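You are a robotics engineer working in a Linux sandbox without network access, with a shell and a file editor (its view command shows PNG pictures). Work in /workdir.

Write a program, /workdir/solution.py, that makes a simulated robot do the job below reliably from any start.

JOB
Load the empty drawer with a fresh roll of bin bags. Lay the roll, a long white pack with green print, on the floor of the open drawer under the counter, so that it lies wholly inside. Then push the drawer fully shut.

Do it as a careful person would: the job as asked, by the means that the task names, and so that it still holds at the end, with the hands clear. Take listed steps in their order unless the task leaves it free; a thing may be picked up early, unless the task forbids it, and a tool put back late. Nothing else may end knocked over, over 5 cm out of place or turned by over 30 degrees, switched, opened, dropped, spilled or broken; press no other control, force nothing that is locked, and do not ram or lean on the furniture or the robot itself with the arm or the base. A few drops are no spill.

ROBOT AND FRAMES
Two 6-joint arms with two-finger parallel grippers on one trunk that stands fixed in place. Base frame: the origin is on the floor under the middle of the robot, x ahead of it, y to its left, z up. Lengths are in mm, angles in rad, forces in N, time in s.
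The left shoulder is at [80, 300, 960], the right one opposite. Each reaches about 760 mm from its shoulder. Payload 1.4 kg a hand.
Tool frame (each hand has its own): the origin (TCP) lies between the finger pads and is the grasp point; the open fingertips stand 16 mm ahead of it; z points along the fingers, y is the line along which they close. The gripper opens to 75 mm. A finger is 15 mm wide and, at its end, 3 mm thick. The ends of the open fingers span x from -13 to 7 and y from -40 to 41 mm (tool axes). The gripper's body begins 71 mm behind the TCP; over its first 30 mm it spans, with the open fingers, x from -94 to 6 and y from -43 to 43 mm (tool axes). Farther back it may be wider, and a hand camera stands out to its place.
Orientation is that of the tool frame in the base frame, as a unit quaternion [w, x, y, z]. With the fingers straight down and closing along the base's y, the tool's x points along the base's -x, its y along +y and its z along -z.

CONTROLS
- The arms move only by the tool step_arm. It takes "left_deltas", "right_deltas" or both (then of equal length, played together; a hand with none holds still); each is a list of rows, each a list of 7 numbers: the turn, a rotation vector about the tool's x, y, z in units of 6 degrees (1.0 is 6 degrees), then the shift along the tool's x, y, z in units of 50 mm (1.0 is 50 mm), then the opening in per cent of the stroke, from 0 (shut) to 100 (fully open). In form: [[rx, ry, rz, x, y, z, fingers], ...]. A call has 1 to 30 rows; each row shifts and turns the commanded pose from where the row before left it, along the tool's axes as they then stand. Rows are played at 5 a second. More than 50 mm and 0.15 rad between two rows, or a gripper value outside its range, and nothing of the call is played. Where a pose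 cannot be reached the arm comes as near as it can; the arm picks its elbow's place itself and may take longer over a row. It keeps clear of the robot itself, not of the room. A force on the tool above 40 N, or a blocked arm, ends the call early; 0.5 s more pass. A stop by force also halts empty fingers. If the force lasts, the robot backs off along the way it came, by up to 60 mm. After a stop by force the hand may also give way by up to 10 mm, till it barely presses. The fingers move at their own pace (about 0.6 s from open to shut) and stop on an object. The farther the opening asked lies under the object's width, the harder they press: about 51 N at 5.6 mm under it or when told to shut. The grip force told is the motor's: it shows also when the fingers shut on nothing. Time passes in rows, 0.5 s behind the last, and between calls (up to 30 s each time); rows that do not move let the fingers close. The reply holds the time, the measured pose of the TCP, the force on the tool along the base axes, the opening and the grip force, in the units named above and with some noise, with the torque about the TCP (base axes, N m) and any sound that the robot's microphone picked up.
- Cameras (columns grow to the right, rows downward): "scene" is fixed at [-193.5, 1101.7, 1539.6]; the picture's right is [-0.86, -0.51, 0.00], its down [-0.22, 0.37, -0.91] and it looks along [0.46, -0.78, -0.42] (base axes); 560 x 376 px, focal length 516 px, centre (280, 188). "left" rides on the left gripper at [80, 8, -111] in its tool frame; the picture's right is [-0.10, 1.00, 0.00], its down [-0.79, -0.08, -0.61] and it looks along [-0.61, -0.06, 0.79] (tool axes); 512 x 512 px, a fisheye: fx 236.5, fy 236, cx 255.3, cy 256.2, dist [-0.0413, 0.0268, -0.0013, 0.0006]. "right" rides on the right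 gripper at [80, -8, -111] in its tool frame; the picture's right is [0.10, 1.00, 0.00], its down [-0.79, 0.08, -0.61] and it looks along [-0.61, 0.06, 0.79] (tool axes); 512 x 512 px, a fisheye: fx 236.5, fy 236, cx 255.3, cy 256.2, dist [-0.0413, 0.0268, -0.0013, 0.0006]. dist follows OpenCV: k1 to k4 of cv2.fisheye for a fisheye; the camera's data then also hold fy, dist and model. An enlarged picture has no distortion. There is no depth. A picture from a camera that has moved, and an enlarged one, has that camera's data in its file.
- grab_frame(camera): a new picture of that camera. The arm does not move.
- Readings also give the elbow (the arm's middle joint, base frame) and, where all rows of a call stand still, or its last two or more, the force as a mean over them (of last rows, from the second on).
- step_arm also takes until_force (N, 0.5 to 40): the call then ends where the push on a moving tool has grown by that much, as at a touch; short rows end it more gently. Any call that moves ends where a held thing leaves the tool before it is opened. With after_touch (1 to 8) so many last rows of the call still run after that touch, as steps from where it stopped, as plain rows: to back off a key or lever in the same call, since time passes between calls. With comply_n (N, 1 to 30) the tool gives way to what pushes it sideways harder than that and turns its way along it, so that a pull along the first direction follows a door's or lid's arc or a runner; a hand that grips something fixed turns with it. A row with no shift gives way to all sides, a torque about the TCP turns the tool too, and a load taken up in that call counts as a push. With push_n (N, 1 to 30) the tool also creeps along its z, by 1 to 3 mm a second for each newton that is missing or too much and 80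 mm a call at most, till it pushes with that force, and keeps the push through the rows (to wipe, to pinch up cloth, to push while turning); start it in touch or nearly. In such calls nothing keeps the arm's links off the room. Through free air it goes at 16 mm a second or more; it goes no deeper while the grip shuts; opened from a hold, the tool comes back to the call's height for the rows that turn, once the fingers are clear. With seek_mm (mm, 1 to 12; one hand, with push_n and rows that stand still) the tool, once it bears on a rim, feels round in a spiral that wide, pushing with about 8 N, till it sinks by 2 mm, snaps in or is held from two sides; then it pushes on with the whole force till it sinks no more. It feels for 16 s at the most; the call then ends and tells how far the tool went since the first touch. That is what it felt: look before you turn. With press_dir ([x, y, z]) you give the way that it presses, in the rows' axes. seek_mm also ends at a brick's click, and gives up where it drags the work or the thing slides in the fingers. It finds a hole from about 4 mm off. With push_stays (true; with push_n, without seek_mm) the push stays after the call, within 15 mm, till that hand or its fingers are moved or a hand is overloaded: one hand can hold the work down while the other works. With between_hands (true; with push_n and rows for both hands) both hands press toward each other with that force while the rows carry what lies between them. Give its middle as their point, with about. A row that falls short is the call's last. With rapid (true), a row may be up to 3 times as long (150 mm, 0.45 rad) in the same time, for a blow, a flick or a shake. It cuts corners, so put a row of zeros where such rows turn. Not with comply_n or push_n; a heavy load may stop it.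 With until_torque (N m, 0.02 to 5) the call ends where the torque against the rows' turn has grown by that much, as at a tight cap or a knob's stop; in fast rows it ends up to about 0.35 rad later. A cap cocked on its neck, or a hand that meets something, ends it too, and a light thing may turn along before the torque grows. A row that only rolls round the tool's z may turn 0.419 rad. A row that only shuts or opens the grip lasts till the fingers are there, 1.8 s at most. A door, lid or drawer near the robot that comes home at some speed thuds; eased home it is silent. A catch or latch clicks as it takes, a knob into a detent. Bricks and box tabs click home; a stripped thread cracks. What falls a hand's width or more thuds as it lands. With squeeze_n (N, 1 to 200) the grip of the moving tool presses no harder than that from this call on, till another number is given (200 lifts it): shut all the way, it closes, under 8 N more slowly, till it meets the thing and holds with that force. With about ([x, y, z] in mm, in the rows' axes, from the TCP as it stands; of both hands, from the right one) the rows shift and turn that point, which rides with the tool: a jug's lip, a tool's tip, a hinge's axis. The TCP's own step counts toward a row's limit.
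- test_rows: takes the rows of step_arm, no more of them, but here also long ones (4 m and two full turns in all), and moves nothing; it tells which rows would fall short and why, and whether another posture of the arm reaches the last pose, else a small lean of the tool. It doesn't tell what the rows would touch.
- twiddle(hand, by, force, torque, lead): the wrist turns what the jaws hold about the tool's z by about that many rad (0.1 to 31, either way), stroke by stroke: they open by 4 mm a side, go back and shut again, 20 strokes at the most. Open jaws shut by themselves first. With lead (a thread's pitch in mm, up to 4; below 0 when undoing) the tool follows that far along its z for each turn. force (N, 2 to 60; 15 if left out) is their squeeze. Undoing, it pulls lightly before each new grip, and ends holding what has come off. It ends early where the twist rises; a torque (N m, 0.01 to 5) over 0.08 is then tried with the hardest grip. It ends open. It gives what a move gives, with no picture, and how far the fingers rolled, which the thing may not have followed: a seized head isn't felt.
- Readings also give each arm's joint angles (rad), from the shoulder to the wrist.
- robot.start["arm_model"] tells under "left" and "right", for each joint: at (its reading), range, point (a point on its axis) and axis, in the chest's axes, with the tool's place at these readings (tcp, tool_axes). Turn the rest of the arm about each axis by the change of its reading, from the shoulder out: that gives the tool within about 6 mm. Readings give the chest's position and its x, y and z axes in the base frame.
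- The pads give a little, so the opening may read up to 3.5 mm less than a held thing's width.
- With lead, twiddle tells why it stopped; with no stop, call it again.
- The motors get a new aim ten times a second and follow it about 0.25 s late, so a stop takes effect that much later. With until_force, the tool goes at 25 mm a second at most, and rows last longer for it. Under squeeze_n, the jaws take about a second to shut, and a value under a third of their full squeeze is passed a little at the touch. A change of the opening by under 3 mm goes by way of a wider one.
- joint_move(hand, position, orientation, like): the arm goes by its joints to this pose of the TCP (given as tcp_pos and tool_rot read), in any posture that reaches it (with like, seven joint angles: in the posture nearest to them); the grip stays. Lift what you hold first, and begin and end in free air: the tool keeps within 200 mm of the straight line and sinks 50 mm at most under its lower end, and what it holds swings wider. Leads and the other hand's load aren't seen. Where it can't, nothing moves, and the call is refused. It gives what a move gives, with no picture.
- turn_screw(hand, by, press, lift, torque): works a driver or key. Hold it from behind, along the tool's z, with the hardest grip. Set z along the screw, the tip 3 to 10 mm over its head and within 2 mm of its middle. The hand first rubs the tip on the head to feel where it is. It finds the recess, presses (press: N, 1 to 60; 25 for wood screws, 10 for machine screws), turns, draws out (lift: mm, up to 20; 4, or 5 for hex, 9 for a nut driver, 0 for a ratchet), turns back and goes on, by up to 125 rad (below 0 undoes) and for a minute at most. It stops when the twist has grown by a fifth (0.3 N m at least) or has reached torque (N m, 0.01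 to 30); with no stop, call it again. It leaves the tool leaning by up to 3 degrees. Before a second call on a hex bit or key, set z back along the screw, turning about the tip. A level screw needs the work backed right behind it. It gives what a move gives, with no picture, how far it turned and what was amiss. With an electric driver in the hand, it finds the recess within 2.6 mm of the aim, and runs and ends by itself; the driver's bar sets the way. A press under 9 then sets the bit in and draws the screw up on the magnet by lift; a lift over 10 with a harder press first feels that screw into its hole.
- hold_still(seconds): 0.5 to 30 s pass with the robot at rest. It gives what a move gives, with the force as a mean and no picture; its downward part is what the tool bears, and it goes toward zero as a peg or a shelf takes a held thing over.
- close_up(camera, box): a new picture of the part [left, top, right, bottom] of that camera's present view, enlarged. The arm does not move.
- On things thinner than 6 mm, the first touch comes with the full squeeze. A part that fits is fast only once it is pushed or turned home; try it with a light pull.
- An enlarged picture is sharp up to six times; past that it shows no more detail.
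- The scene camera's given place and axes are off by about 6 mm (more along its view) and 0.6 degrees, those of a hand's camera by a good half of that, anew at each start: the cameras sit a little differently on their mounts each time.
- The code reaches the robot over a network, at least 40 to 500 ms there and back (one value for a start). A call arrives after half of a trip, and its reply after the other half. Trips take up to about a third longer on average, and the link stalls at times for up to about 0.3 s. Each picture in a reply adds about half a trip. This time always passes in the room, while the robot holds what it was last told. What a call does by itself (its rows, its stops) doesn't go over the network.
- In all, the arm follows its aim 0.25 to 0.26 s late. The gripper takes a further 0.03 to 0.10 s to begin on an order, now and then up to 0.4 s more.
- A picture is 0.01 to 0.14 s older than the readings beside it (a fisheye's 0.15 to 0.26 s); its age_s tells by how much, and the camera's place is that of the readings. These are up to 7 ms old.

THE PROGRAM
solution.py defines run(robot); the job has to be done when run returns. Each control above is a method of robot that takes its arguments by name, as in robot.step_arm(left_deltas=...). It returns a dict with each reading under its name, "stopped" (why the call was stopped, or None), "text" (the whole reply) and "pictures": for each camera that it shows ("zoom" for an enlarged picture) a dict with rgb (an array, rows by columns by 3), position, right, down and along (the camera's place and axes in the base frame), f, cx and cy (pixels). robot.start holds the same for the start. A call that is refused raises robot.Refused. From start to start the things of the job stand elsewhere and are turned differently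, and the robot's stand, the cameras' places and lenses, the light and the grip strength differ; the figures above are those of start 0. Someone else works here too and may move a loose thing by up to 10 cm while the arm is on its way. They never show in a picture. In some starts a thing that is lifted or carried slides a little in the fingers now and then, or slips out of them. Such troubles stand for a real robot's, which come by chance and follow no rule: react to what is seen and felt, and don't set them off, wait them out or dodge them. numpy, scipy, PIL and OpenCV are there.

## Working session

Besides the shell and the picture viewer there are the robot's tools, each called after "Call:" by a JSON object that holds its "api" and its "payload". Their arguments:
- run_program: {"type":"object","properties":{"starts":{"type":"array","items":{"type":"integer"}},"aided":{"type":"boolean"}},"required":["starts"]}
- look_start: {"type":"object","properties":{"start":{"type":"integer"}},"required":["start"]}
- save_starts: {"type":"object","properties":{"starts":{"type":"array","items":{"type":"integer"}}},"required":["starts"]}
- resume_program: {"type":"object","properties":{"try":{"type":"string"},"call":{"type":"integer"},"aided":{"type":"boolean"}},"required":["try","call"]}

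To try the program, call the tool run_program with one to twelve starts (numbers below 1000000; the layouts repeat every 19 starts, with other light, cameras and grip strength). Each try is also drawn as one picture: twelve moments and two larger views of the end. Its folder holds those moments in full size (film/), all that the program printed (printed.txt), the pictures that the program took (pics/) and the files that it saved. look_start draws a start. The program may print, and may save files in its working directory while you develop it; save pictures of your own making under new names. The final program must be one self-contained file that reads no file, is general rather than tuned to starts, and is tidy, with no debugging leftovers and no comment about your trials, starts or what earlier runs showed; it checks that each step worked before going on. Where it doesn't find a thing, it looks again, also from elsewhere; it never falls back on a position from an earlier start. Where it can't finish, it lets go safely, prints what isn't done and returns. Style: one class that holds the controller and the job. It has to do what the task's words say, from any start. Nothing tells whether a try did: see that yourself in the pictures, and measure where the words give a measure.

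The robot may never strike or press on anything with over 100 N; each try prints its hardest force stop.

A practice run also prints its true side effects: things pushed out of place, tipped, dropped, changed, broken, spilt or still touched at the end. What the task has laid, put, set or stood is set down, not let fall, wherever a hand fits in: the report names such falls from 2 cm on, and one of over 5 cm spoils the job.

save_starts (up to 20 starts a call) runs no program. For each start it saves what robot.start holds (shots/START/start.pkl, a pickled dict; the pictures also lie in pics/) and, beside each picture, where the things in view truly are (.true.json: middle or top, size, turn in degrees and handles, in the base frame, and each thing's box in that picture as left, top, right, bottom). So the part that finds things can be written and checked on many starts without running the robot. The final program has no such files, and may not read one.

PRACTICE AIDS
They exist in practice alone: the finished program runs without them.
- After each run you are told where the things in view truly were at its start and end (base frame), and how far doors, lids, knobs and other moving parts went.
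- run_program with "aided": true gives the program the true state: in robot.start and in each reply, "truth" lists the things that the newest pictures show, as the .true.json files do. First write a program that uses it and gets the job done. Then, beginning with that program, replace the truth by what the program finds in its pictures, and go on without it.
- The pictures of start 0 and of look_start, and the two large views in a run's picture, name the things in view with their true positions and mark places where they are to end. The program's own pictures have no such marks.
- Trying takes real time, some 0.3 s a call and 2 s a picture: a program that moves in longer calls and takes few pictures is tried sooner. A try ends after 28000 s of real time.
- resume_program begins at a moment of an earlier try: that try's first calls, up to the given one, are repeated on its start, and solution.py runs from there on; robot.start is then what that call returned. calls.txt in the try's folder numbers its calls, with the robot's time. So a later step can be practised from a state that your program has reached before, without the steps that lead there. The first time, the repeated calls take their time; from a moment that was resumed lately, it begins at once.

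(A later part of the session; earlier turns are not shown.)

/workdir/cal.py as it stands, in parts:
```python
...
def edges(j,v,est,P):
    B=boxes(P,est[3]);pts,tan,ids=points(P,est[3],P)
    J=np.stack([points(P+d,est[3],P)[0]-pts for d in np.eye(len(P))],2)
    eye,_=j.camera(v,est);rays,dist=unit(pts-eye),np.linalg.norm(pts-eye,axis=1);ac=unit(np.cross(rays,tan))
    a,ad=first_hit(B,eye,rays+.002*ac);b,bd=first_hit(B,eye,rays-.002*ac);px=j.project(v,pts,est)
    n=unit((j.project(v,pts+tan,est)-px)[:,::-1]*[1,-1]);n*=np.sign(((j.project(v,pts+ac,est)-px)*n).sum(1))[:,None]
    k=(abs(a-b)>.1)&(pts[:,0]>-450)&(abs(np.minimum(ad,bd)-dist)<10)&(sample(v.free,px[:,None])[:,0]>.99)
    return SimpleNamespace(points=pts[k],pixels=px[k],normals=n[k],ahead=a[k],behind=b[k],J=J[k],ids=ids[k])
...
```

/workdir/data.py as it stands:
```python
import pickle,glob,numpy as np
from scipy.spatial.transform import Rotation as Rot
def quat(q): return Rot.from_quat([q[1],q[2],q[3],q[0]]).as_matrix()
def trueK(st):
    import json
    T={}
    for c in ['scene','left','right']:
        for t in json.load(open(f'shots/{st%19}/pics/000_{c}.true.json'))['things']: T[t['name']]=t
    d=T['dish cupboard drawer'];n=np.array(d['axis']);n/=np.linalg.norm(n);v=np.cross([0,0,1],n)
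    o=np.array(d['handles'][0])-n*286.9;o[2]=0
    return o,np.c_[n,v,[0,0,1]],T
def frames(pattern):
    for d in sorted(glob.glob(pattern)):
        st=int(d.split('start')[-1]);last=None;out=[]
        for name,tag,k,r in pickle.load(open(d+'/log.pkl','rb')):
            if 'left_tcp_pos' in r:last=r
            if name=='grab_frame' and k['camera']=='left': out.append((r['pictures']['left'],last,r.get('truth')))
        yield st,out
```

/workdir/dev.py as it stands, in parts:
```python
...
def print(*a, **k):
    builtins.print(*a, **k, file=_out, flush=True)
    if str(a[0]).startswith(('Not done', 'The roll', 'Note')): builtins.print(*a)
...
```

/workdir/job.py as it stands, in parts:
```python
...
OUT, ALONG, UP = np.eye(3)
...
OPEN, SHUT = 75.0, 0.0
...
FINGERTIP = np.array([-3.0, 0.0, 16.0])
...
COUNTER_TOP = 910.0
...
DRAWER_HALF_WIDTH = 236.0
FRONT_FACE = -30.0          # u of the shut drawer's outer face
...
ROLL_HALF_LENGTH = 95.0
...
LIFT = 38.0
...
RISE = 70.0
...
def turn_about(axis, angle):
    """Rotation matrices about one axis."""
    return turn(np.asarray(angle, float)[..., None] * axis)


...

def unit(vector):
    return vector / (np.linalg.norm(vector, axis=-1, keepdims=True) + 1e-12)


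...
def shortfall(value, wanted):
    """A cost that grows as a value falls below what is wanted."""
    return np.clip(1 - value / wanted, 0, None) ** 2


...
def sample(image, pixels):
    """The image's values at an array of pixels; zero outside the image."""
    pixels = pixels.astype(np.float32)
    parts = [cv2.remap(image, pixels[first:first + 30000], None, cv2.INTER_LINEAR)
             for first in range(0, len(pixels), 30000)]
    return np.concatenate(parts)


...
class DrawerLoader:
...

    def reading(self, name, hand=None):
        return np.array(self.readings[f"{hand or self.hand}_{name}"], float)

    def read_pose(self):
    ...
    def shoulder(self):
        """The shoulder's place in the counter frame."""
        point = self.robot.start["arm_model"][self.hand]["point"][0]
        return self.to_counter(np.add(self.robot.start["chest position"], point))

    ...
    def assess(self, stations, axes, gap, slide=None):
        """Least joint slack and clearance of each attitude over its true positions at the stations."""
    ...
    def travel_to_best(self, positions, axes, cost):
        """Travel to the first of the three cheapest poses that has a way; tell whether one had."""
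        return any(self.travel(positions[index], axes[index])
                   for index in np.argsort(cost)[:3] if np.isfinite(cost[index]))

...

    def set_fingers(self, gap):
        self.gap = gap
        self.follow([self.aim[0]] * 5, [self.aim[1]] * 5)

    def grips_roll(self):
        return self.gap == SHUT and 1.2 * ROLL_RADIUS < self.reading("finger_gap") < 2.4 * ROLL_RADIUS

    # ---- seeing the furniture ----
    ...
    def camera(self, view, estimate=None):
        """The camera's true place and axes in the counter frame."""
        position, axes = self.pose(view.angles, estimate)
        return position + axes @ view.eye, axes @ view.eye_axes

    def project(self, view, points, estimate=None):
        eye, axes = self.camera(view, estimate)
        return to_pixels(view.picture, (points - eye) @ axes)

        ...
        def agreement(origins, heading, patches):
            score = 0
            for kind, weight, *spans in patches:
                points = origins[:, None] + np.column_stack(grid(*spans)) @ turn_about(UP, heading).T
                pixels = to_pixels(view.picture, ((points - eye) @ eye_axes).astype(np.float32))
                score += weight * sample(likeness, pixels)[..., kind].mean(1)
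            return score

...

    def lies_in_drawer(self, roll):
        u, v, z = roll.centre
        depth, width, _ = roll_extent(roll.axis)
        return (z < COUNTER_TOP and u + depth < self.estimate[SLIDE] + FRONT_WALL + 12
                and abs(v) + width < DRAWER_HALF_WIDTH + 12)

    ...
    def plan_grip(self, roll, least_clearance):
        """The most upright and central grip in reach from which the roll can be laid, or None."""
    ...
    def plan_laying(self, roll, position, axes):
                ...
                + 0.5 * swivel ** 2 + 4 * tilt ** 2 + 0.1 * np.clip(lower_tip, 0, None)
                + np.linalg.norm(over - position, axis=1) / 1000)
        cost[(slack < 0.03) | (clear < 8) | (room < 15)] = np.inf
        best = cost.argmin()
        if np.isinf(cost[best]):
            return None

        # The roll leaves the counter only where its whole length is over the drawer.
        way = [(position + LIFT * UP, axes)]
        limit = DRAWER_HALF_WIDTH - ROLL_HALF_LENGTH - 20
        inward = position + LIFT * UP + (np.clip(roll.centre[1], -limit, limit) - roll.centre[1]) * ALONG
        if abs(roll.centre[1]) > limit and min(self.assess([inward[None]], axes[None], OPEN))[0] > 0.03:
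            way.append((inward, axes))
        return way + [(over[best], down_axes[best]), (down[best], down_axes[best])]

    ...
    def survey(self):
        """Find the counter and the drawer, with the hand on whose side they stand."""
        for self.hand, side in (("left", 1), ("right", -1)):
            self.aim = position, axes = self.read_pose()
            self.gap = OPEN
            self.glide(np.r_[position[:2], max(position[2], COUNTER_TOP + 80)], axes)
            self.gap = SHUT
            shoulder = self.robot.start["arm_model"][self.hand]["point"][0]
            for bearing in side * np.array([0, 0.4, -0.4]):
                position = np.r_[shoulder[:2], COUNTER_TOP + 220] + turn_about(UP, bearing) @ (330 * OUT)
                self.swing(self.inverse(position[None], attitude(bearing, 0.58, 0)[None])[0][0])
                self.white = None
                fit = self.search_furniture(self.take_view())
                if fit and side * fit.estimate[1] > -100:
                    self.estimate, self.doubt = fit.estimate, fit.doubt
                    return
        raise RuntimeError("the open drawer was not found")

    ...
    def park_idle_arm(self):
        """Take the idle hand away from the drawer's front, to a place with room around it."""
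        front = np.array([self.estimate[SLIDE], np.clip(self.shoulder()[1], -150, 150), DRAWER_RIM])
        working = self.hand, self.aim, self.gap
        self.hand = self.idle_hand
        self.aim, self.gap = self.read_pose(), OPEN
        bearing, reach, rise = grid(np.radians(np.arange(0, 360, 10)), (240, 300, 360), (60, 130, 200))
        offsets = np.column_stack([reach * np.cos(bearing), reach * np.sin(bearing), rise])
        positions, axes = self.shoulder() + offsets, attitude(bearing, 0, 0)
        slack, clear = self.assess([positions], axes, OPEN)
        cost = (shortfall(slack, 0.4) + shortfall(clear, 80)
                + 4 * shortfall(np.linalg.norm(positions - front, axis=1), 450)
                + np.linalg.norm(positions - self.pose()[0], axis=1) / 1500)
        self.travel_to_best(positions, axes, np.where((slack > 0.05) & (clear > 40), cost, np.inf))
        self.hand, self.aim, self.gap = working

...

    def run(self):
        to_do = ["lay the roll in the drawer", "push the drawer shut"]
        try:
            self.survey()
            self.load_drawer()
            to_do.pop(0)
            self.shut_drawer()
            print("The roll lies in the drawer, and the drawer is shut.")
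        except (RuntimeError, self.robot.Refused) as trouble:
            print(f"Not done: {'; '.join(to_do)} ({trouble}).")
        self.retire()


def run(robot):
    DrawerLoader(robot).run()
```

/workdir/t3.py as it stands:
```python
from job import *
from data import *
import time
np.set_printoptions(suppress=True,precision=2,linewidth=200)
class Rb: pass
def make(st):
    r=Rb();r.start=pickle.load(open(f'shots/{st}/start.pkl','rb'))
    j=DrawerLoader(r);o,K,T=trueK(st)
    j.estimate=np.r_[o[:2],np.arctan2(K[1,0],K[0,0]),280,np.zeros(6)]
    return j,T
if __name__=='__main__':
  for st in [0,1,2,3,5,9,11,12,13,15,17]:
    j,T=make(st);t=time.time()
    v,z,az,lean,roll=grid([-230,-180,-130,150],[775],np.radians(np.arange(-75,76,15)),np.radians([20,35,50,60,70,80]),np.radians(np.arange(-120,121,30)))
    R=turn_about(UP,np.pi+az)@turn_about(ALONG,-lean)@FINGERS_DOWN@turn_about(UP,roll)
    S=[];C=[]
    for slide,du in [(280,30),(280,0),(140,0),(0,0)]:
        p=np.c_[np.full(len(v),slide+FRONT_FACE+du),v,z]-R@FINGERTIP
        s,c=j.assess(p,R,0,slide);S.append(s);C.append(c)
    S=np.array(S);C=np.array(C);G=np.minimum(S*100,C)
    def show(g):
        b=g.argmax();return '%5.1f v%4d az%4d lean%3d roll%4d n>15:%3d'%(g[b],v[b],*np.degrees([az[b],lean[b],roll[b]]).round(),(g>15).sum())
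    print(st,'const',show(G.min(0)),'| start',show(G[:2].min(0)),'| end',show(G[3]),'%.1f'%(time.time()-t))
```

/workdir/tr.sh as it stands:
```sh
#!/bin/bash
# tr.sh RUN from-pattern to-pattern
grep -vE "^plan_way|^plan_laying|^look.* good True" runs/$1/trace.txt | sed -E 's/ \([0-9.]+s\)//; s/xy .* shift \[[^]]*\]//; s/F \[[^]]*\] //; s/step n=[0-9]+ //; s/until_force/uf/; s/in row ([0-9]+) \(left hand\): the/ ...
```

View /workdir/runs/013_start22/film.png

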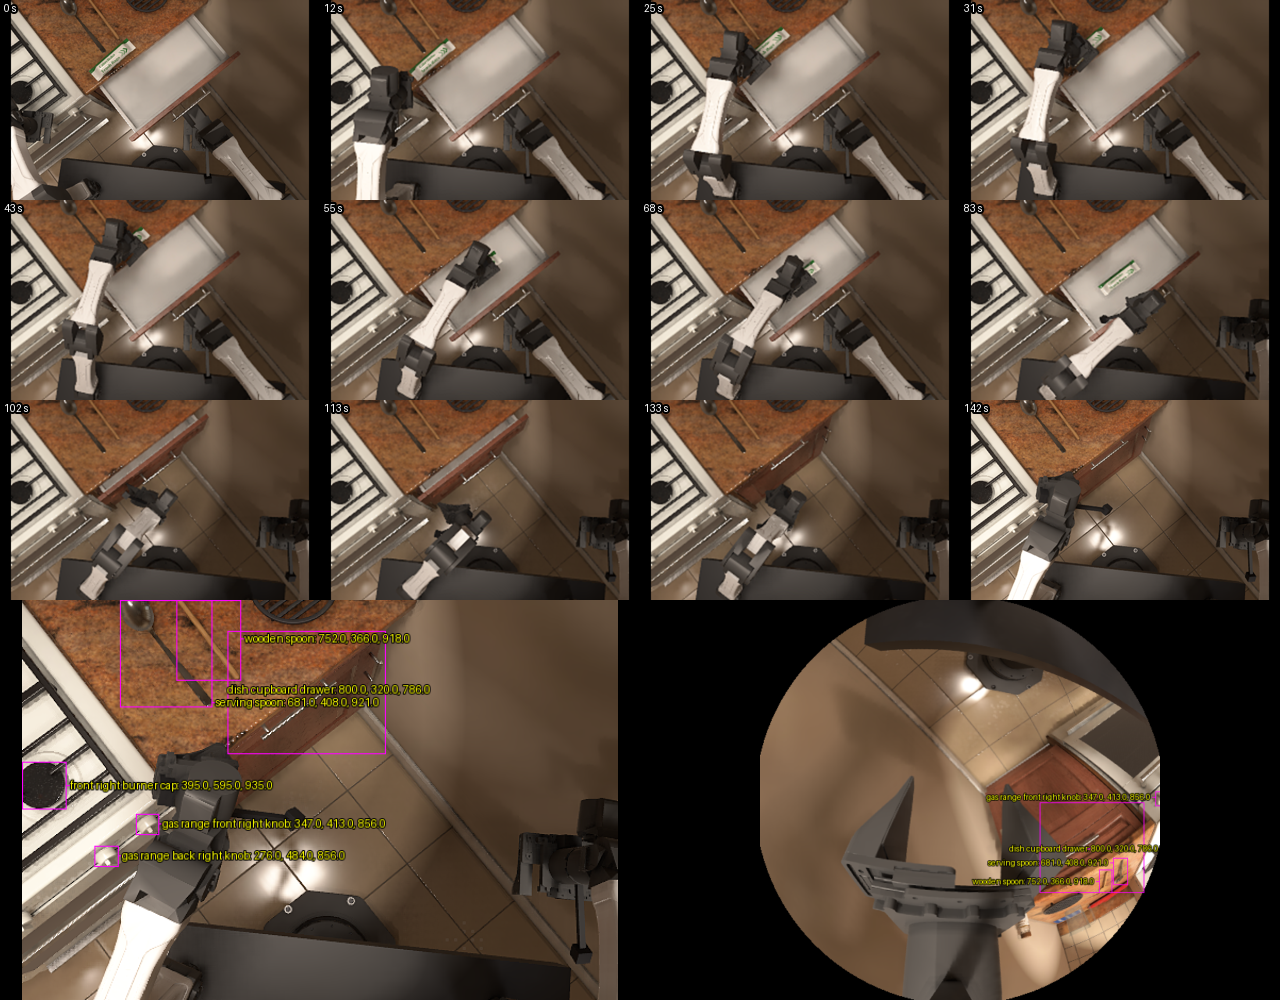

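```bash
cd /workdir && ./tr.sh 013_start190098 plan_grip plan_strokes | tail -32; grep plan_laying runs/013_start190098/trace.txt | tail -1; ls runs/013_start190098/pics runs/013_start190098/film; cat mont.py | head -20
```

```text
plan_grip [-1. 26. -7.  0.]
   #7 t=14.3 K [ -24.  -178.9 1006.7] gap 75.1  
find_roll [-56.9 -82.  937. ] head 176.2 score 0.91 | true [-53. -82. 937.] head 176.0 tilt 2
find_roll [-56.9 -81.8 937. ] head 176.4 score 0.91 | true [-53. -82. 937.] head 176.0 tilt 2
plan_grip [-1. 33. -7.  0.]
   #12 t=24.6 K [ -46.  -123.8 1001.4] gap 75.1  
find_roll [-55.3 -83.5 937. ] head 176.2 score 0.92 | true [-53. -82. 937.] head 176.0 tilt 2
   #15 t=28.1 K [ -48.7 -113.6  986.3] gap 75.1 {'uf': 18} 
   #16 t=30.7 K [-51.9 -92.2 949.6] gap 75.1 {'uf': 18} 
   #17 t=32.1 K [-54.5 -84.1 937.2] gap 75.1 {'uf': 18} 
find_roll [-55.3 -83.1 937. ] head 175.9 score 0.86 | true [-53. -82. 937.] head 176.0 tilt 2
   #20 t=36.8 K [-54.7 -83.2 936.9] gap 49.6  
   #21 t=38.7 K [-50.2 -88.2 965.5] gap 49.6  
   #22 t=41.8 K [102.2 -37.6 954.7] gap 49.6  
   #23 t=44.6 K [103.7 -38.3 815.3] gap 49.6  
   #24 t=46.6 K [ 98.6 -27.9 812.7] gap 49.3 {'uf': 8} ['stopped 6 force on the tool changed by as much as w']
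   #25 t=48.6 K [ 96.7 -20.7 813.1] gap 49.0 {'uf': 12} ['stopped 6 force on the tool changed by as much as w']
   #26 t=51.7 K [ 91.8  -4.2 812.1] gap 49.0 {'uf': 16} ['stopped 11 force on the tool changed by as much as ']
   #27 t=53.5 K [ 91.6  -4.5 812. ] gap 75.0  
   #28 t=55.2 K [ 98.2 -32.2 839.5] gap 75.0  
   #29 t=56.8 K [ 99.5 -37.8 904.2] gap 75.0  
find_roll [ 91.2 -10.2 795. ] head 179.1 score 0.76 | true [ 90.  -8. 794.] head 178.0 tilt 2
plan_strokes []
plan_laying (0.5s) (3, array([100., -30., 795.]), array([-0.1 ,  0.55, -0.83]), array([-0.99,  0.01,  0.13]))
runs/013_start190098/film:
00_0s.png
01_8s.png
02_21s.png
03_28s.png
04_39s.png
05_45s.png
06_57s.png
07_65s.png
08_78s.png
09_94s.png
10_111s.png
11_111s.png

runs/013_start190098/pics:
000_left.json
000_left.png
000_right.json
000_right.png
000_scene.json
000_scene.png
004_left.json
004_left.png
007_left.json
007_left.png
011_left.json
011_left.png
014_left.json
014_left.png
017_left.json
017_left.png
024_left.json
024_left.png
040_left.json
040_left.png
049_left.json
049_left.png
import pickle,cv2,numpy as np
for cam in ['scene','left','right']:
    ims=[]
    for i in range(19):
        s=pickle.load(open(f'shots/{i}/start.pkl','rb'))
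        im=np.array(s['pictures'][cam]['rgb'])[:,:,::-1].copy()
        cv2.putText(im,str(i),(5,25),0,0.9,(0,255,255),2)
        ims.append(im)
    ims.append(np.zeros_like(ims[0]))
    for k,(a,b) in enumerate([(0,9),(9,18)] if cam!='scene' else [(0,9),(9,18)]):
        sub=ims[a:b]
        M=np.vstack([np.hstack(sub[r*3:r*3+3]) for r in range(3)])
        cv2.imwrite(f'my/m_{cam}{k}.png',M)
```

```bash
cd /workdir && python3 - <<'EOF'
import pickle,numpy as np,cv2
log=pickle.load(open('runs/013_start190098/log.pkl','rb'))
for i in range(19,30):
    n,tag,k,r=log[i]
    t=[t for t in r.get('truth') or [] if 'roll' in t['name']]
    print(i+1,n,r.get('left_contact_force'),r.get('left_wrist_torque'),r.get('left_finger_gap'),t and (t[0]['centre'],t[0]['yaw'],t[0]['tilt']))
a=cv2.imread('runs/013_start190098/film/04_39s.png');b=cv2.imread('runs/013_start190098/film/05_45s.png')
cv2.imwrite('my/v.png',np.hstack([a,b]))
EOF
```

```text
20 step_arm [-2.9, 0.2, 0.6] [-0.08, -0.05, -0.05] 49.6 ([612.0, 248.0, 937.0], -41.0, 2)
21 step_arm [-7.4, -0.1, -4.6] [-0.01, -0.03, -0.02] 49.6 ([605.0, 248.0, 965.0], -41.0, 4)
22 step_arm [1.4, -0.1, -1.7] [0.01, 0.02, -0.03] 49.6 ([534.0, 104.0, 953.0], -45.0, 5)
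23 step_arm [0.0, 0.9, -0.7] [0.07, 0.1, -0.04] 49.6 ([531.0, 104.0, 814.0], -45.0, 3)
24 step_arm [2.1, -1.9, -1.8] [0.07, -0.04, 0.01] 49.3 ([539.0, 106.0, 794.0], -44.0, 2)
25 step_arm [5.2, -1.9, -0.4] [0.14, 0.05, 0.04] 49.0 ([546.0, 103.0, 794.0], -44.0, 1)
26 step_arm [0.3, 0.2, 1.9] [-0.02, -0.01, 0.0] 49.0 ([563.0, 95.0, 794.0], -43.0, 0)
27 step_arm [-0.8, 1.0, -0.1] [-0.02, -0.01, -0.03] 75.0 ([562.0, 94.0, 794.0], -43.0, 2)
28 step_arm [3.8, -1.8, -1.1] [-0.01, -0.03, 0.07] 75.0 ([562.0, 94.0, 794.0], -43.0, 2)
29 step_arm [0.1, -0.4, -2.7] [-0.06, -0.04, 0.01] 75.0 ([562.0, 94.0, 794.0], -43.0, 2)
30 hold_still [0.1, -0.3, -2.7] [0.01, -0.06, 0.09] 75.0 ([562.0, 94.0, 794.0], -43.0, 2)
```

View /workdir/my/v.png

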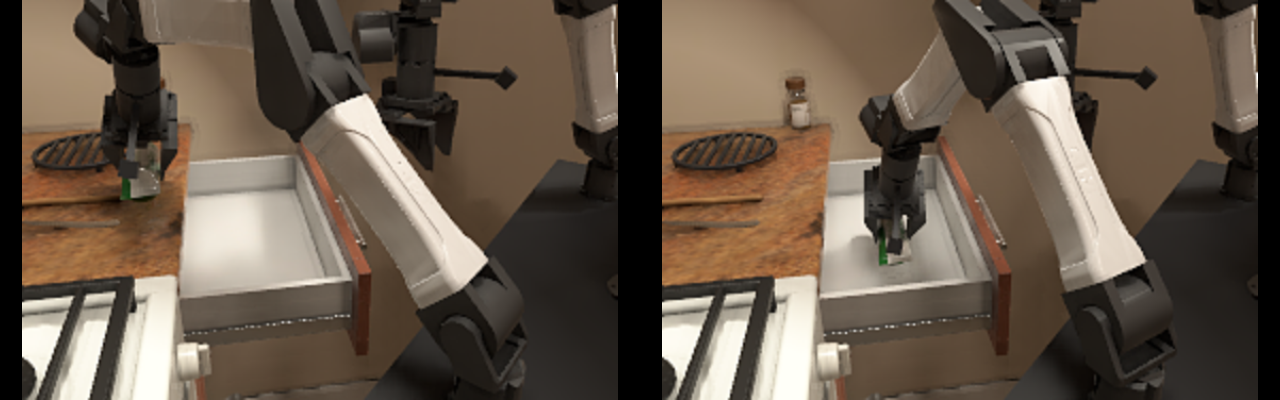

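```bash
cd /workdir && awk 'length>104{print FILENAME":"FNR": "length": "$0}' job.py; python3 - <<'EOF'
import ast,re
src=open('job.py').read();t=ast.parse(src)
names=[n.name for n in ast.walk(t) if isinstance(n,ast.FunctionDef)]+[x.id for n in t.body if isinstance(n,ast.Assign) for tt in n.targets for x in ast.walk(tt) if isinstance(x,ast.Name)]
for n in names:
    if len(re.findall(r'\b'+n+r'\b',src))<2: print('unused',n)
for f in ast.walk(t):
    if isinstance(f,ast.FunctionDef):
        st={x.id for x in ast.walk(f) if isinstance(x,ast.Name) and isinstance(x.ctx,ast.Store)}|{a.arg for a in f.args.args}
        ld={x.id for x in ast.walk(f) if isinstance(x,ast.Name) and isinstance(x.ctx,ast.Load)}
        if st-ld-{'_'}: print(f.name,st-ld-{'_'})
        if not ast.get_docstring(f): print('nodoc',f.name)
EOF
```

```text
job.py:433: 105:         """Feel along the fingers to a true pose, making up for the joints' lag; tell if it got there."""
job.py:533: 106:         share = (sample(view.tone, lines) - edges.behind[:, None]) / (edges.ahead - edges.behind)[:, None]
job.py:542: 107:         weight = (np.abs(offsets - offsets[best]) <= 1.5) * np.clip(strength - 0.6 * peak, 0, None) + 1e-12
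job.py:563: 106:                 return np.r_[0.3 * np.sign(miss) * np.sqrt(np.log1p(miss ** 2)), whiten @ (guess - prior)]
job.py:574: 106:         """The fit of the counter and the drawer to a view, without a guess; None if they aren't there."""
job.py:602: 105:             front = agreement(origin + np.outer(slides, turn_about(UP, heading) @ OUT), heading, sliding)
job.py:663: 108:         return SimpleNamespace(centre=centres[best].mean(0), axis=frames[best[0], :, 0], score=scores.max())
job.py:685: 115:         rim = unit(np.dstack([np.interp(marks, run.ravel(), part.ravel()) for part in np.moveaxis(polygon, 2, 0)]))
job.py:694: 106:         edge = np.tanh(contrast / 0.35) * (1 - sample(view.warm, inner)) * (1 - sample(view.green, outer))
job.py:729: 110:         slack, clear = self.assess([positions, positions + LIFT * UP, positions + back / 2, positions + back],
job.py:732: 110:         cost = (2 * (lean - 0.25) ** 2 + 2 * tilt ** 2 + (offset / 35) ** 2 + 0.4 * np.clip(7 - room, 0, None)
job.py:753: 108:         slack, clear = self.assess([down, over, (over + down) / 2, back, back + RISE * UP], down_axes, OPEN)
job.py:766: 105:         inward = position + LIFT * UP + (np.clip(roll.centre[1], -limit, limit) - roll.centre[1]) * ALONG
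job.py:779: 108:         shut = np.column_stack([np.full(len(spot), FRONT_FACE), spots[spot.astype(int)]]) - axes @ FINGERTIP
job.py:791: 109:                 merit = np.minimum(margin, 21) + 0.01 * margin - 4 * bearing ** 2 - end / 50 + 3 * (end == 0)
job.py:792: 108:                 strokes += [SimpleNamespace(shut=shut[index], axes=axes[index], end=end, merit=merit[index])
job.py:807: 105:                 position = np.r_[shoulder[:2], COUNTER_TOP + 220] + turn_about(UP, bearing) @ (330 * OUT)
job.py:823: 107:         cost = shortfall(slack, 0.4) + shortfall(clear, 60) - axes[..., 2] @ unit(np.subtract(target, eye))
job.py:824: 106:         return self.travel_to_best(positions, axes, np.where((slack > 0.05) & (clear > 30), cost, np.inf))
unused __init__
nodoc unit
nodoc run
nodoc __init__
nodoc idle_hand
nodoc reading
nodoc set_fingers
nodoc grips_roll
nodoc project
outline {'axes'}
nodoc lies_in_drawer
nodoc run
nodoc least_clearance
nodoc agreement
nodoc extent
nodoc misses
nodoc residuals
```

```bash
cd /workdir && cp job.py job_v3.py && python3 - <<'EOF'
s=open('job.py').read()
def rep(a,b):
    global s
    assert s.count(a)==1,(s.count(a),a)
    s=s.replace(a,b)
rep('''        """Feel along the fingers to a true pose, making up for the joints' lag; tell if it got there."""''',
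    '''        """Feel along the fingers to a true pose, making up for lag; tell if it got there."""''')
rep('''        share = (sample(view.tone, lines) - edges.behind[:, None]) / (edges.ahead - edges.behind)[:, None]
''','''        behind, ahead = edges.behind[:, None], edges.ahead[:, None]
        share = (sample(view.tone, lines) - behind) / (ahead - behind)
''')
rep('''        weight = (np.abs(offsets - offsets[best]) <= 1.5) * np.clip(strength - 0.6 * peak, 0, None) + 1e-12
''','''        near_peak = np.abs(offsets - offsets[best]) <= 1.5
        weight = near_peak * np.clip(strength - 0.6 * peak, 0, None) + 1e-12
''')
rep('''                return np.r_[0.3 * np.sign(miss) * np.sqrt(np.log1p(miss ** 2)), whiten @ (guess - prior)]
''','''                softened = 0.3 * np.sign(miss) * np.sqrt(np.log1p(miss ** 2))
                return np.r_[softened, whiten @ (guess - prior)]
''')
rep('''        """The fit of the counter and the drawer to a view, without a guess; None if they aren't there."""''',
    '''        """Fit the counter and the drawer to a view without a guess; None if they aren't in it."""''')
rep('''            front = agreement(origin + np.outer(slides, turn_about(UP, heading) @ OUT), heading, sliding)
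''','''            pulled = origin + np.outer(slides, turn_about(UP, heading) @ OUT)
            front = agreement(pulled, heading, sliding)
''')
rep('''        return SimpleNamespace(centre=centres[best].mean(0), axis=frames[best[0], :, 0], score=scores.max())
''','''        return SimpleNamespace(centre=centres[best].mean(0), axis=frames[best[0], :, 0],
                               score=scores.max())
''')
rep('''        rim = unit(np.dstack([np.interp(marks, run.ravel(), part.ravel()) for part in np.moveaxis(polygon, 2, 0)]))
''','''        rim = unit(np.dstack([np.interp(marks, run.ravel(), part.ravel())
                              for part in np.moveaxis(polygon, 2, 0)]))
''')
rep('''        edge = np.tanh(contrast / 0.35) * (1 - sample(view.warm, inner)) * (1 - sample(view.green, outer))
        edge = (free * edge + (1 - free) * 0.3).mean(1)
''','''        fitting = (1 - sample(view.warm, inner)) * (1 - sample(view.green, outer))
        edge = (free * fitting * np.tanh(contrast / 0.35) + (1 - free) * 0.3).mean(1)
''')
rep('''        slack, clear = self.assess([positions, positions + LIFT * UP, positions + back / 2, positions + back],
                                   axes, OPEN)
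''','''        stations = [positions, positions + LIFT * UP, positions + back / 2, positions + back]
        slack, clear = self.assess(stations, axes, OPEN)
''')
rep('''        cost = (2 * (lean - 0.25) ** 2 + 2 * tilt ** 2 + (offset / 35) ** 2 + 0.4 * np.clip(7 - room, 0, None)
                + 4 * shortfall(slack, 0.4) + 6 * shortfall(clear, 25))
''','''        cost = (2 * (lean - 0.25) ** 2 + 2 * tilt ** 2 + (offset / 35) ** 2
                + 0.4 * np.clip(7 - room, 0, None)
                + 4 * shortfall(slack, 0.4) + 6 * shortfall(clear, 25))
''')
rep('''        slack, clear = self.assess([down, over, (over + down) / 2, back, back + RISE * UP], down_axes, OPEN)
''','''        stations = [down, over, (over + down) / 2, back, back + RISE * UP]
        slack, clear = self.assess(stations, down_axes, OPEN)
''')
rep('''        way = [(position + LIFT * UP, axes)]
        limit = DRAWER_HALF_WIDTH - ROLL_HALF_LENGTH - 20
        inward = position + LIFT * UP + (np.clip(roll.centre[1], -limit, limit) - roll.centre[1]) * ALONG
''','''        lifted = position + LIFT * UP
        way = [(lifted, axes)]
        limit = DRAWER_HALF_WIDTH - ROLL_HALF_LENGTH - 20
        inward = lifted + (np.clip(roll.centre[1], -limit, limit) - roll.centre[1]) * ALONG
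''')
rep('''        shut = np.column_stack([np.full(len(spot), FRONT_FACE), spots[spot.astype(int)]]) - axes @ FINGERTIP
''','''        touch = np.column_stack([np.full(len(spot), FRONT_FACE), spots[spot.astype(int)]])
        shut = touch - axes @ FINGERTIP
''')
rep('''                merit = np.minimum(margin, 21) + 0.01 * margin - 4 * bearing ** 2 - end / 50 + 3 * (end == 0)
                strokes += [SimpleNamespace(shut=shut[index], axes=axes[index], end=end, merit=merit[index])
                            for index in np.argsort(-merit)[:4] if margin[index] > least_margin]
''','''                merit = (np.minimum(margin, 21) + 0.01 * margin - 4 * bearing ** 2
                         - end / 50 + 3 * (end == 0))
                strokes += [SimpleNamespace(shut=shut[at], axes=axes[at], end=end, merit=merit[at])
                            for at in np.argsort(-merit)[:4] if margin[at] > least_margin]
''')
rep('''            shoulder = self.robot.start["arm_model"][self.hand]["point"][0]
            for bearing in side * np.array([0, 0.4, -0.4]):
                position = np.r_[shoulder[:2], COUNTER_TOP + 220] + turn_about(UP, bearing) @ (330 * OUT)
''','''            above_shoulder = np.r_[self.shoulder()[:2], COUNTER_TOP + 220]
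            for bearing in side * np.array([0, 0.4, -0.4]):
                position = above_shoulder + turn_about(UP, bearing) @ (330 * OUT)
''')
rep('''        cost = shortfall(slack, 0.4) + shortfall(clear, 60) - axes[..., 2] @ unit(np.subtract(target, eye))
        return self.travel_to_best(positions, axes, np.where((slack > 0.05) & (clear > 30), cost, np.inf))
''','''        facing = axes[..., 2] @ unit(np.subtract(target, eye))
        cost = shortfall(slack, 0.4) + shortfall(clear, 60) - facing
        cost[(slack <= 0.05) | (clear <= 30)] = np.inf
        return self.travel_to_best(positions, axes, cost)
''')
rep('''        self.travel_to_best(positions, axes, np.where((slack > 0.05) & (clear > 40), cost, np.inf))
''','''        cost[(slack <= 0.05) | (clear <= 40)] = np.inf
        self.travel_to_best(positions, axes, cost)
''')
rep('''        eye, axes = self.camera(view, estimate)
        rays, distance = unit(points - eye)''','''        eye = self.camera(view, estimate)[0]
        rays, distance = unit(points - eye)''')
rep('''def unit(vector):
''','''def unit(vector):
    """Vectors scaled to length one."""
''')
rep('''    def reading(self, name, hand=None):
''','''    def reading(self, name, hand=None):
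        """One of a hand's latest readings; the working hand's unless another is named."""
''')
rep('''    def set_fingers(self, gap):
''','''    def set_fingers(self, gap):
        """Open or shut the fingers with the arm at rest."""
''')
rep('''    def grips_roll(self):
''','''    def grips_roll(self):
        """Whether the shut fingers are held apart by something as thick as the roll."""
''')
rep('''    def project(self, view, points, estimate=None):
''','''    def project(self, view, points, estimate=None):
        """Where points of the counter frame fall in a view."""
''')
rep('''    def lies_in_drawer(self, roll):
''','''    def lies_in_drawer(self, roll):
        """Whether the whole roll is below the counter and within the drawer's walls."""
''')
rep('''    def run(self):
''','''    def run(self):
        """Do the steps in their order, say how it went and leave the hands clear."""
''')
open('job.py','w').write(s)
EOF
awk 'length>104' job.py | wc -l; export OMP_NUM_THREADS=1 OPENBLAS_NUM_THREADS=1; python3 t25.py 1 6 190060 5; sed -n 770,1020p job.py
```

```text
0
190060 ok r way1 clr 76/76 | PARK [ 306. -318.  977.] | m8:16 | l way3 clr 89/19 | push v-163 z790 ->0 (23) 6s
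5 ok l way3 clr 76/25 | push v-73 z855 ->65 (20) | l way3 clr 29/28 | push v-163 z787 ->0 (24) 10s
                + 0.5 * swivel ** 2 + 4 * tilt ** 2 + 0.1 * np.clip(lower_tip, 0, None)
                + np.linalg.norm(over - position, axis=1) / 1000)
        cost[(slack < 0.03) | (clear < 8) | (room < 15)] = np.inf
        best = cost.argmin()
        if np.isinf(cost[best]):
            return None

        # The roll leaves the counter only where its whole length is over the drawer.
        lifted = position + LIFT * UP
        way = [(lifted, axes)]
        limit = DRAWER_HALF_WIDTH - ROLL_HALF_LENGTH - 20
        inward = lifted + (np.clip(roll.centre[1], -limit, limit) - roll.centre[1]) * ALONG
        if abs(roll.centre[1]) > limit and min(self.assess([inward[None]], axes[None], OPEN))[0] > 0.03:
            way.append((inward, axes))
        return way + [(over[best], down_axes[best]), (down[best], down_axes[best])]

    def plan_strokes(self, least_margin):
        """Pushes on the drawer's front that go as far in as the arm can in one attitude, best first."""
        spots = np.array([(-220, 780), (-160, 780), (160, 780), (220, 780)]
                         + [(v, 845) for v in range(-210, 211, 70)], float)
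        spot, bearing, lean, spin = grid(range(len(spots)), np.radians(np.arange(-40, 41, 20)),
                                         np.radians((25, 40, 55, 70, 80)),
                                         np.radians(np.arange(-150, 181, 30)))
        axes = attitude(np.pi + bearing, lean, spin)
        touch = np.column_stack([np.full(len(spot), FRONT_FACE), spots[spot.astype(int)]])
        shut = touch - axes @ FINGERTIP
        slide = self.estimate[SLIDE]
        margin = np.full(len(shut), np.inf)
        strokes = []
        for end in [slide, *(end for end in (200, 130, 65) if end < slide - 50), 0]:
            alive = margin > least_margin
            stations = [shut[alive] + end * OUT]
            if end == slide:
                stations.append(shut[alive] + (slide + RUN_UP) * OUT)
            slack, clear = self.assess(stations, axes[alive], SHUT, end)
            margin[alive] = np.min([margin[alive], 100 * slack, clear], axis=0)
            if end < slide or end == 0:
                merit = (np.minimum(margin, 21) + 0.01 * margin - 4 * bearing ** 2
                         - end / 50 + 3 * (end == 0))
                strokes += [SimpleNamespace(shut=shut[at], axes=axes[at], end=end, merit=merit[at])
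                            for at in np.argsort(-merit)[:4] if margin[at] > least_margin]
        return sorted(strokes, key=lambda stroke: -stroke.merit)

    # ---- the job ----

    def survey(self):
        """Find the counter and the drawer, with the hand on whose side they stand."""
        for self.hand, side in (("left", 1), ("right", -1)):
            self.aim = position, axes = self.read_pose()
            self.gap = OPEN
            self.glide(np.r_[position[:2], max(position[2], COUNTER_TOP + 80)], axes)
            self.gap = SHUT
            above_shoulder = np.r_[self.shoulder()[:2], COUNTER_TOP + 220]
            for bearing in side * np.array([0, 0.4, -0.4]):
                position = above_shoulder + turn_about(UP, bearing) @ (330 * OUT)
                self.swing(self.inverse(position[None], attitude(bearing, 0.58, 0)[None])[0][0])
                self.white = None
                fit = self.search_furniture(self.take_view())
                if fit and side * fit.estimate[1] > -100:
                    self.estimate, self.doubt = fit.estimate, fit.doubt
                    return
        raise RuntimeError("the open drawer was not found")

    def go_to_view(self, eye, target):
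        """Bring the hand's camera to a place from which it faces a target; tell whether it did."""
        self.gap = SHUT
        axes = attitude(*grid(np.radians(np.arange(0, 360, 20)), np.radians((15, 35, 55, 75)),
                              np.radians(np.arange(-90, 91, 30))))
        positions = eye - axes @ HAND_CAMERA
        slack, clear = self.assess([positions], axes, SHUT)
        facing = axes[..., 2] @ unit(np.subtract(target, eye))
        cost = shortfall(slack, 0.4) + shortfall(clear, 60) - facing
        cost[(slack <= 0.05) | (clear <= 30)] = np.inf
        return self.travel_to_best(positions, axes, cost)

    def seek_roll(self):
        """Look for the roll from here, then from over the counter and from before the drawer."""
        near = np.clip(self.shoulder()[1], -120, 120)
        roll = self.find_roll(self.look())
        for eye, target in (((120, near, 1200), (0, 0, 880)),
                            ((self.estimate[SLIDE], near, 1040), (-30, 0, 790)),
                            ((140, 0, 1150), (0, -near, 880)),
                            ((40, 1.8 * near, 1200), (-150, near, 910))):
            if roll is None and self.go_to_view(eye, target):
                roll = self.find_roll(self.look())
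        if roll is None:
            raise RuntimeError("the roll was not found")
        return roll

    def take_roll(self, roll, grip):
        """Shut the fingers on the roll; give it as last seen, or None after a miss."""
        self.gap = OPEN
        position, axes, _ = self.grasp_poses(roll, grip)
        if not self.travel(position - STANDOFF * axes[:, 2], axes):
            return None
        seen = self.find_roll(self.look())
        if seen is None or roll_change(roll, seen) > 22:
            return None
        seen.axis *= np.sign(seen.axis @ roll.axis)
        roll = seen
        position, axes, _ = self.grasp_poses(roll, grip)
        if self.approach(position, axes):
            seen = self.find_roll(self.look())
            if seen is None or seen.score < 0.7 or roll_change(roll, seen) < 22:
                self.set_fingers(SHUT)
                if self.grips_roll():
                    return roll
        self.let_go()
        return None

    def let_go(self):
        """Open the fingers, draw them back the way they point and raise the hand."""
        self.set_fingers(OPEN)
        position, axes = self.pose()
        self.glide(position - WITHDRAWAL * axes[:, 2], axes, 12)
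        self.glide(position - WITHDRAWAL * axes[:, 2] + RISE * UP, axes)

    def lower_to_touch(self, position, axes):
        """Lower the held roll until it rests, which it should with the tool at this pose."""
        for force, beyond in ((8, 20), (12, 30), (16, 40)):
            self.glide(position - beyond * UP, axes, 5, until_force=force)
            if self.pose()[0][2] < position[2] + 6 or not self.grips_roll():
                return

    def lay_roll(self, roll):
        """Carry the gripped roll to the drawer's floor and let go; tell whether it was set down."""
        way = self.plan_laying(roll, *self.pose())
        if way is None:
            self.let_go()
            return False
        down, down_axes = way.pop()
        for position, axes in way + [(down + 25 * UP, down_axes)]:
            arrived = any(self.glide(position, axes, 16) or not self.grips_roll() for _ in range(3))
            if not self.grips_roll():
                position, axes = self.pose()
                self.glide(position + RISE * UP, axes)
                return False
            if not arrived:
                raise RuntimeError("the way to the drawer is blocked")
        self.lower_to_touch(down, down_axes)
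        set_down = self.grips_roll()
        self.let_go()
        return set_down

    def load_drawer(self):
        """Lay the roll in the drawer, anew after a miss or a slip, until it is seen to lie there."""
        laid, times_inside = False, 0
        for _ in range(14):
            roll = self.seek_roll()
            inside = self.lies_in_drawer(roll)
            if inside and laid:
                return
            times_inside = times_inside + 1 if inside else 0
            grip = self.plan_grip(roll, 15 if inside else 5)
            if times_inside > (1 if grip is None else 4):
                print("The roll slipped into the drawer; it lies wholly inside and is left there.")
                return
            if grip is None:
                self.go_to_view((120, roll.centre[1], 1150), roll.centre)
            else:
                roll = self.take_roll(roll, grip)
                laid = roll is not None and self.lay_roll(roll)
        raise RuntimeError("the roll could not be gripped and carried")

    def park_idle_arm(self):
        """Take the idle hand away from the drawer's front, to a place with room around it."""
        front = np.array([self.estimate[SLIDE], np.clip(self.shoulder()[1], -150, 150), DRAWER_RIM])
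        working = self.hand, self.aim, self.gap
        self.hand = self.idle_hand
        self.aim, self.gap = self.read_pose(), OPEN
        bearing, reach, rise = grid(np.radians(np.arange(0, 360, 10)), (240, 300, 360), (60, 130, 200))
        offsets = np.column_stack([reach * np.cos(bearing), reach * np.sin(bearing), rise])
        positions, axes = self.shoulder() + offsets, attitude(bearing, 0, 0)
        slack, clear = self.assess([positions], axes, OPEN)
        cost = (shortfall(slack, 0.4) + shortfall(clear, 80)
                + 4 * shortfall(np.linalg.norm(positions - front, axis=1), 450)
                + np.linalg.norm(positions - self.pose()[0], axis=1) / 1500)
        cost[(slack <= 0.05) | (clear <= 40)] = np.inf
        self.travel_to_best(positions, axes, cost)
        self.hand, self.aim, self.gap = working

    def push(self, stroke):
        """Push the drawer's front to the stroke's end and back off; tell whether it is home."""
        goal = stroke.shut + (stroke.end or -OVERTRAVEL) * OUT
        self.sounds = ""
        for force in (18, 20, 24, 28):
            before = self.pose()[0][0]
            whole_way = self.glide(goal, stroke.axes, 12, until_force=force)
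            position = self.pose()[0]
            left = position[0] - stroke.shut[0]
            home = left < 40 if "click" in self.sounds else left < 12 and before - position[0] < 2
            if home or whole_way:
                break
        self.estimate[SLIDE] = 0 if home else np.clip(left, 0, self.estimate[SLIDE])
        self.doubt[SLIDE, SLIDE] += 100
        self.glide(np.r_[position[0] + RUN_UP + 15, stroke.shut[1:]], stroke.axes, 12)
        return home

    def begin_stroke(self):
        """Bring the shut fingers before the drawer's front; give the stroke that begins there."""
        for least_margin in (15, 8, 3):
            self.gap = SHUT
            for stroke in self.plan_strokes(least_margin):
                if self.travel(stroke.shut + (self.estimate[SLIDE] + RUN_UP) * OUT, stroke.axes):
                    return stroke
            self.park_idle_arm()
        raise RuntimeError("the drawer's front is out of reach")

    def shut_drawer(self):
        """Push the drawer in, in as many strokes as the arm's room asks."""
        for _ in range(6):
            stroke = self.begin_stroke()
            self.look()
            if self.push(stroke):
                return
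            self.look()
        raise RuntimeError("the drawer does not go home")

    def retire(self):
        """Put down what the hand still holds, and take it clear of everything."""
        if self.grips_roll():
            position, axes = self.pose()
            self.lower_to_touch(np.r_[position[:2], DRAWER_FLOOR + ROLL_RADIUS], axes)
            self.let_go()
        if self.doubt is not None:
            v = np.clip(self.pose()[0][1], -150, 150)
            self.go_to_view((200, v, 1200), (0, v, 880))

    def run(self):
        """Do the steps in their order, say how it went and leave the hands clear."""
        to_do = ["lay the roll in the drawer", "push the drawer shut"]
        try:
            self.survey()
            self.load_drawer()
            to_do.pop(0)
            self.shut_drawer()
            print("The roll lies in the drawer, and the drawer is shut.")
        except (RuntimeError, self.robot.Refused) as trouble:
            print(f"Not done: {'; '.join(to_do)} ({trouble}).")
        self.retire()


def run(robot):
    DrawerLoader(robot).run()
```

```bash
cd /workdir && export OMP_NUM_THREADS=1 OPENBLAS_NUM_THREADS=1 && cat > t27.py <<'EOF'
from t3 import *
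import sys
rng=np.random.default_rng(int(sys.argv[1]))
for st in map(int,sys.argv[2:]):
    j,T=make(st);o,K,_=trueK(st);t=T['roll of trash bags'];c=(t['centre']-o)@K
    e=j.estimate.copy();bad=[];n=0;low=[]
    for k in range(14):
        j.estimate=e+np.r_[rng.normal(0,6,2),rng.normal(0,0.012),0,rng.normal(0,0.04,3),rng.normal(0,3,3)]
        while True:
            ang=rng.uniform(0,2*np.pi);p=c+rng.uniform(50,100)*np.array([np.cos(ang),np.sin(ang),0])
            if p[0]<-10 and p[1]>-290: break
        h=np.radians(rng.uniform(-25,25));roll=SimpleNamespace(centre=p,axis=np.array([np.sin(h),np.cos(h),0]))
        g=j.plan_grip(roll,5)
        if g is None: bad.append((p[:2].round().tolist(),round(np.degrees(h))))
    print(st,c.round(),'no grip:',bad,flush=True)
EOF
(python3 t27.py 1 0 1 2 3 5 6 7 8 9 > my/a.txt & python3 t27.py 2 4 10 11 12 13 14 15 16 17 18 > my/b.txt; wait); cat my/a.txt my/b.txt
```

```text
0 [ -39. -124.  937.] no grip: []
1 [ -50. -186.  937.] no grip: []
2 [ -50. -146.  937.] no grip: [([-141.0, -120.0], -4), ([-132.0, -179.0], 21)]
3 [ -35. -141.  937.] no grip: []
5 [ -50. -201.  937.] no grip: []
6 [-31. -60. 937.] no grip: []
7 [ -50. -170.  937.] no grip: []
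8 [-40. -83. 937.] no grip: []
9 [-24. -43. 937.] no grip: []
4 [ -50. -147.  937.] no grip: [([-144.0, -154.0], 14), ([-139.0, -188.0], 11)]
10 [-37.  23. 937.] no grip: []
11 [-36. -48. 937.] no grip: []
12 [ -50. -180.  937.] no grip: []
13 [ -50. -156.  937.] no grip: []
14 [ -50. -163.  937.] no grip: []
15 [ -43. -185.  937.] no grip: []
16 [ -21. -175.  937.] no grip: []
17 [ -50. -168.  937.] no grip: []
18 [ -50. -168.  937.] no grip: []
```

```bash
cd /workdir && cp job.py solution.py && python3 -c "import solution" && grep -nE "truth|open\(|pickle|imwrite|TODO|debug" solution.py; md5sum solution.py
```

```text
b9fcac482c9deb974a4bc2111536886f  solution.py
```

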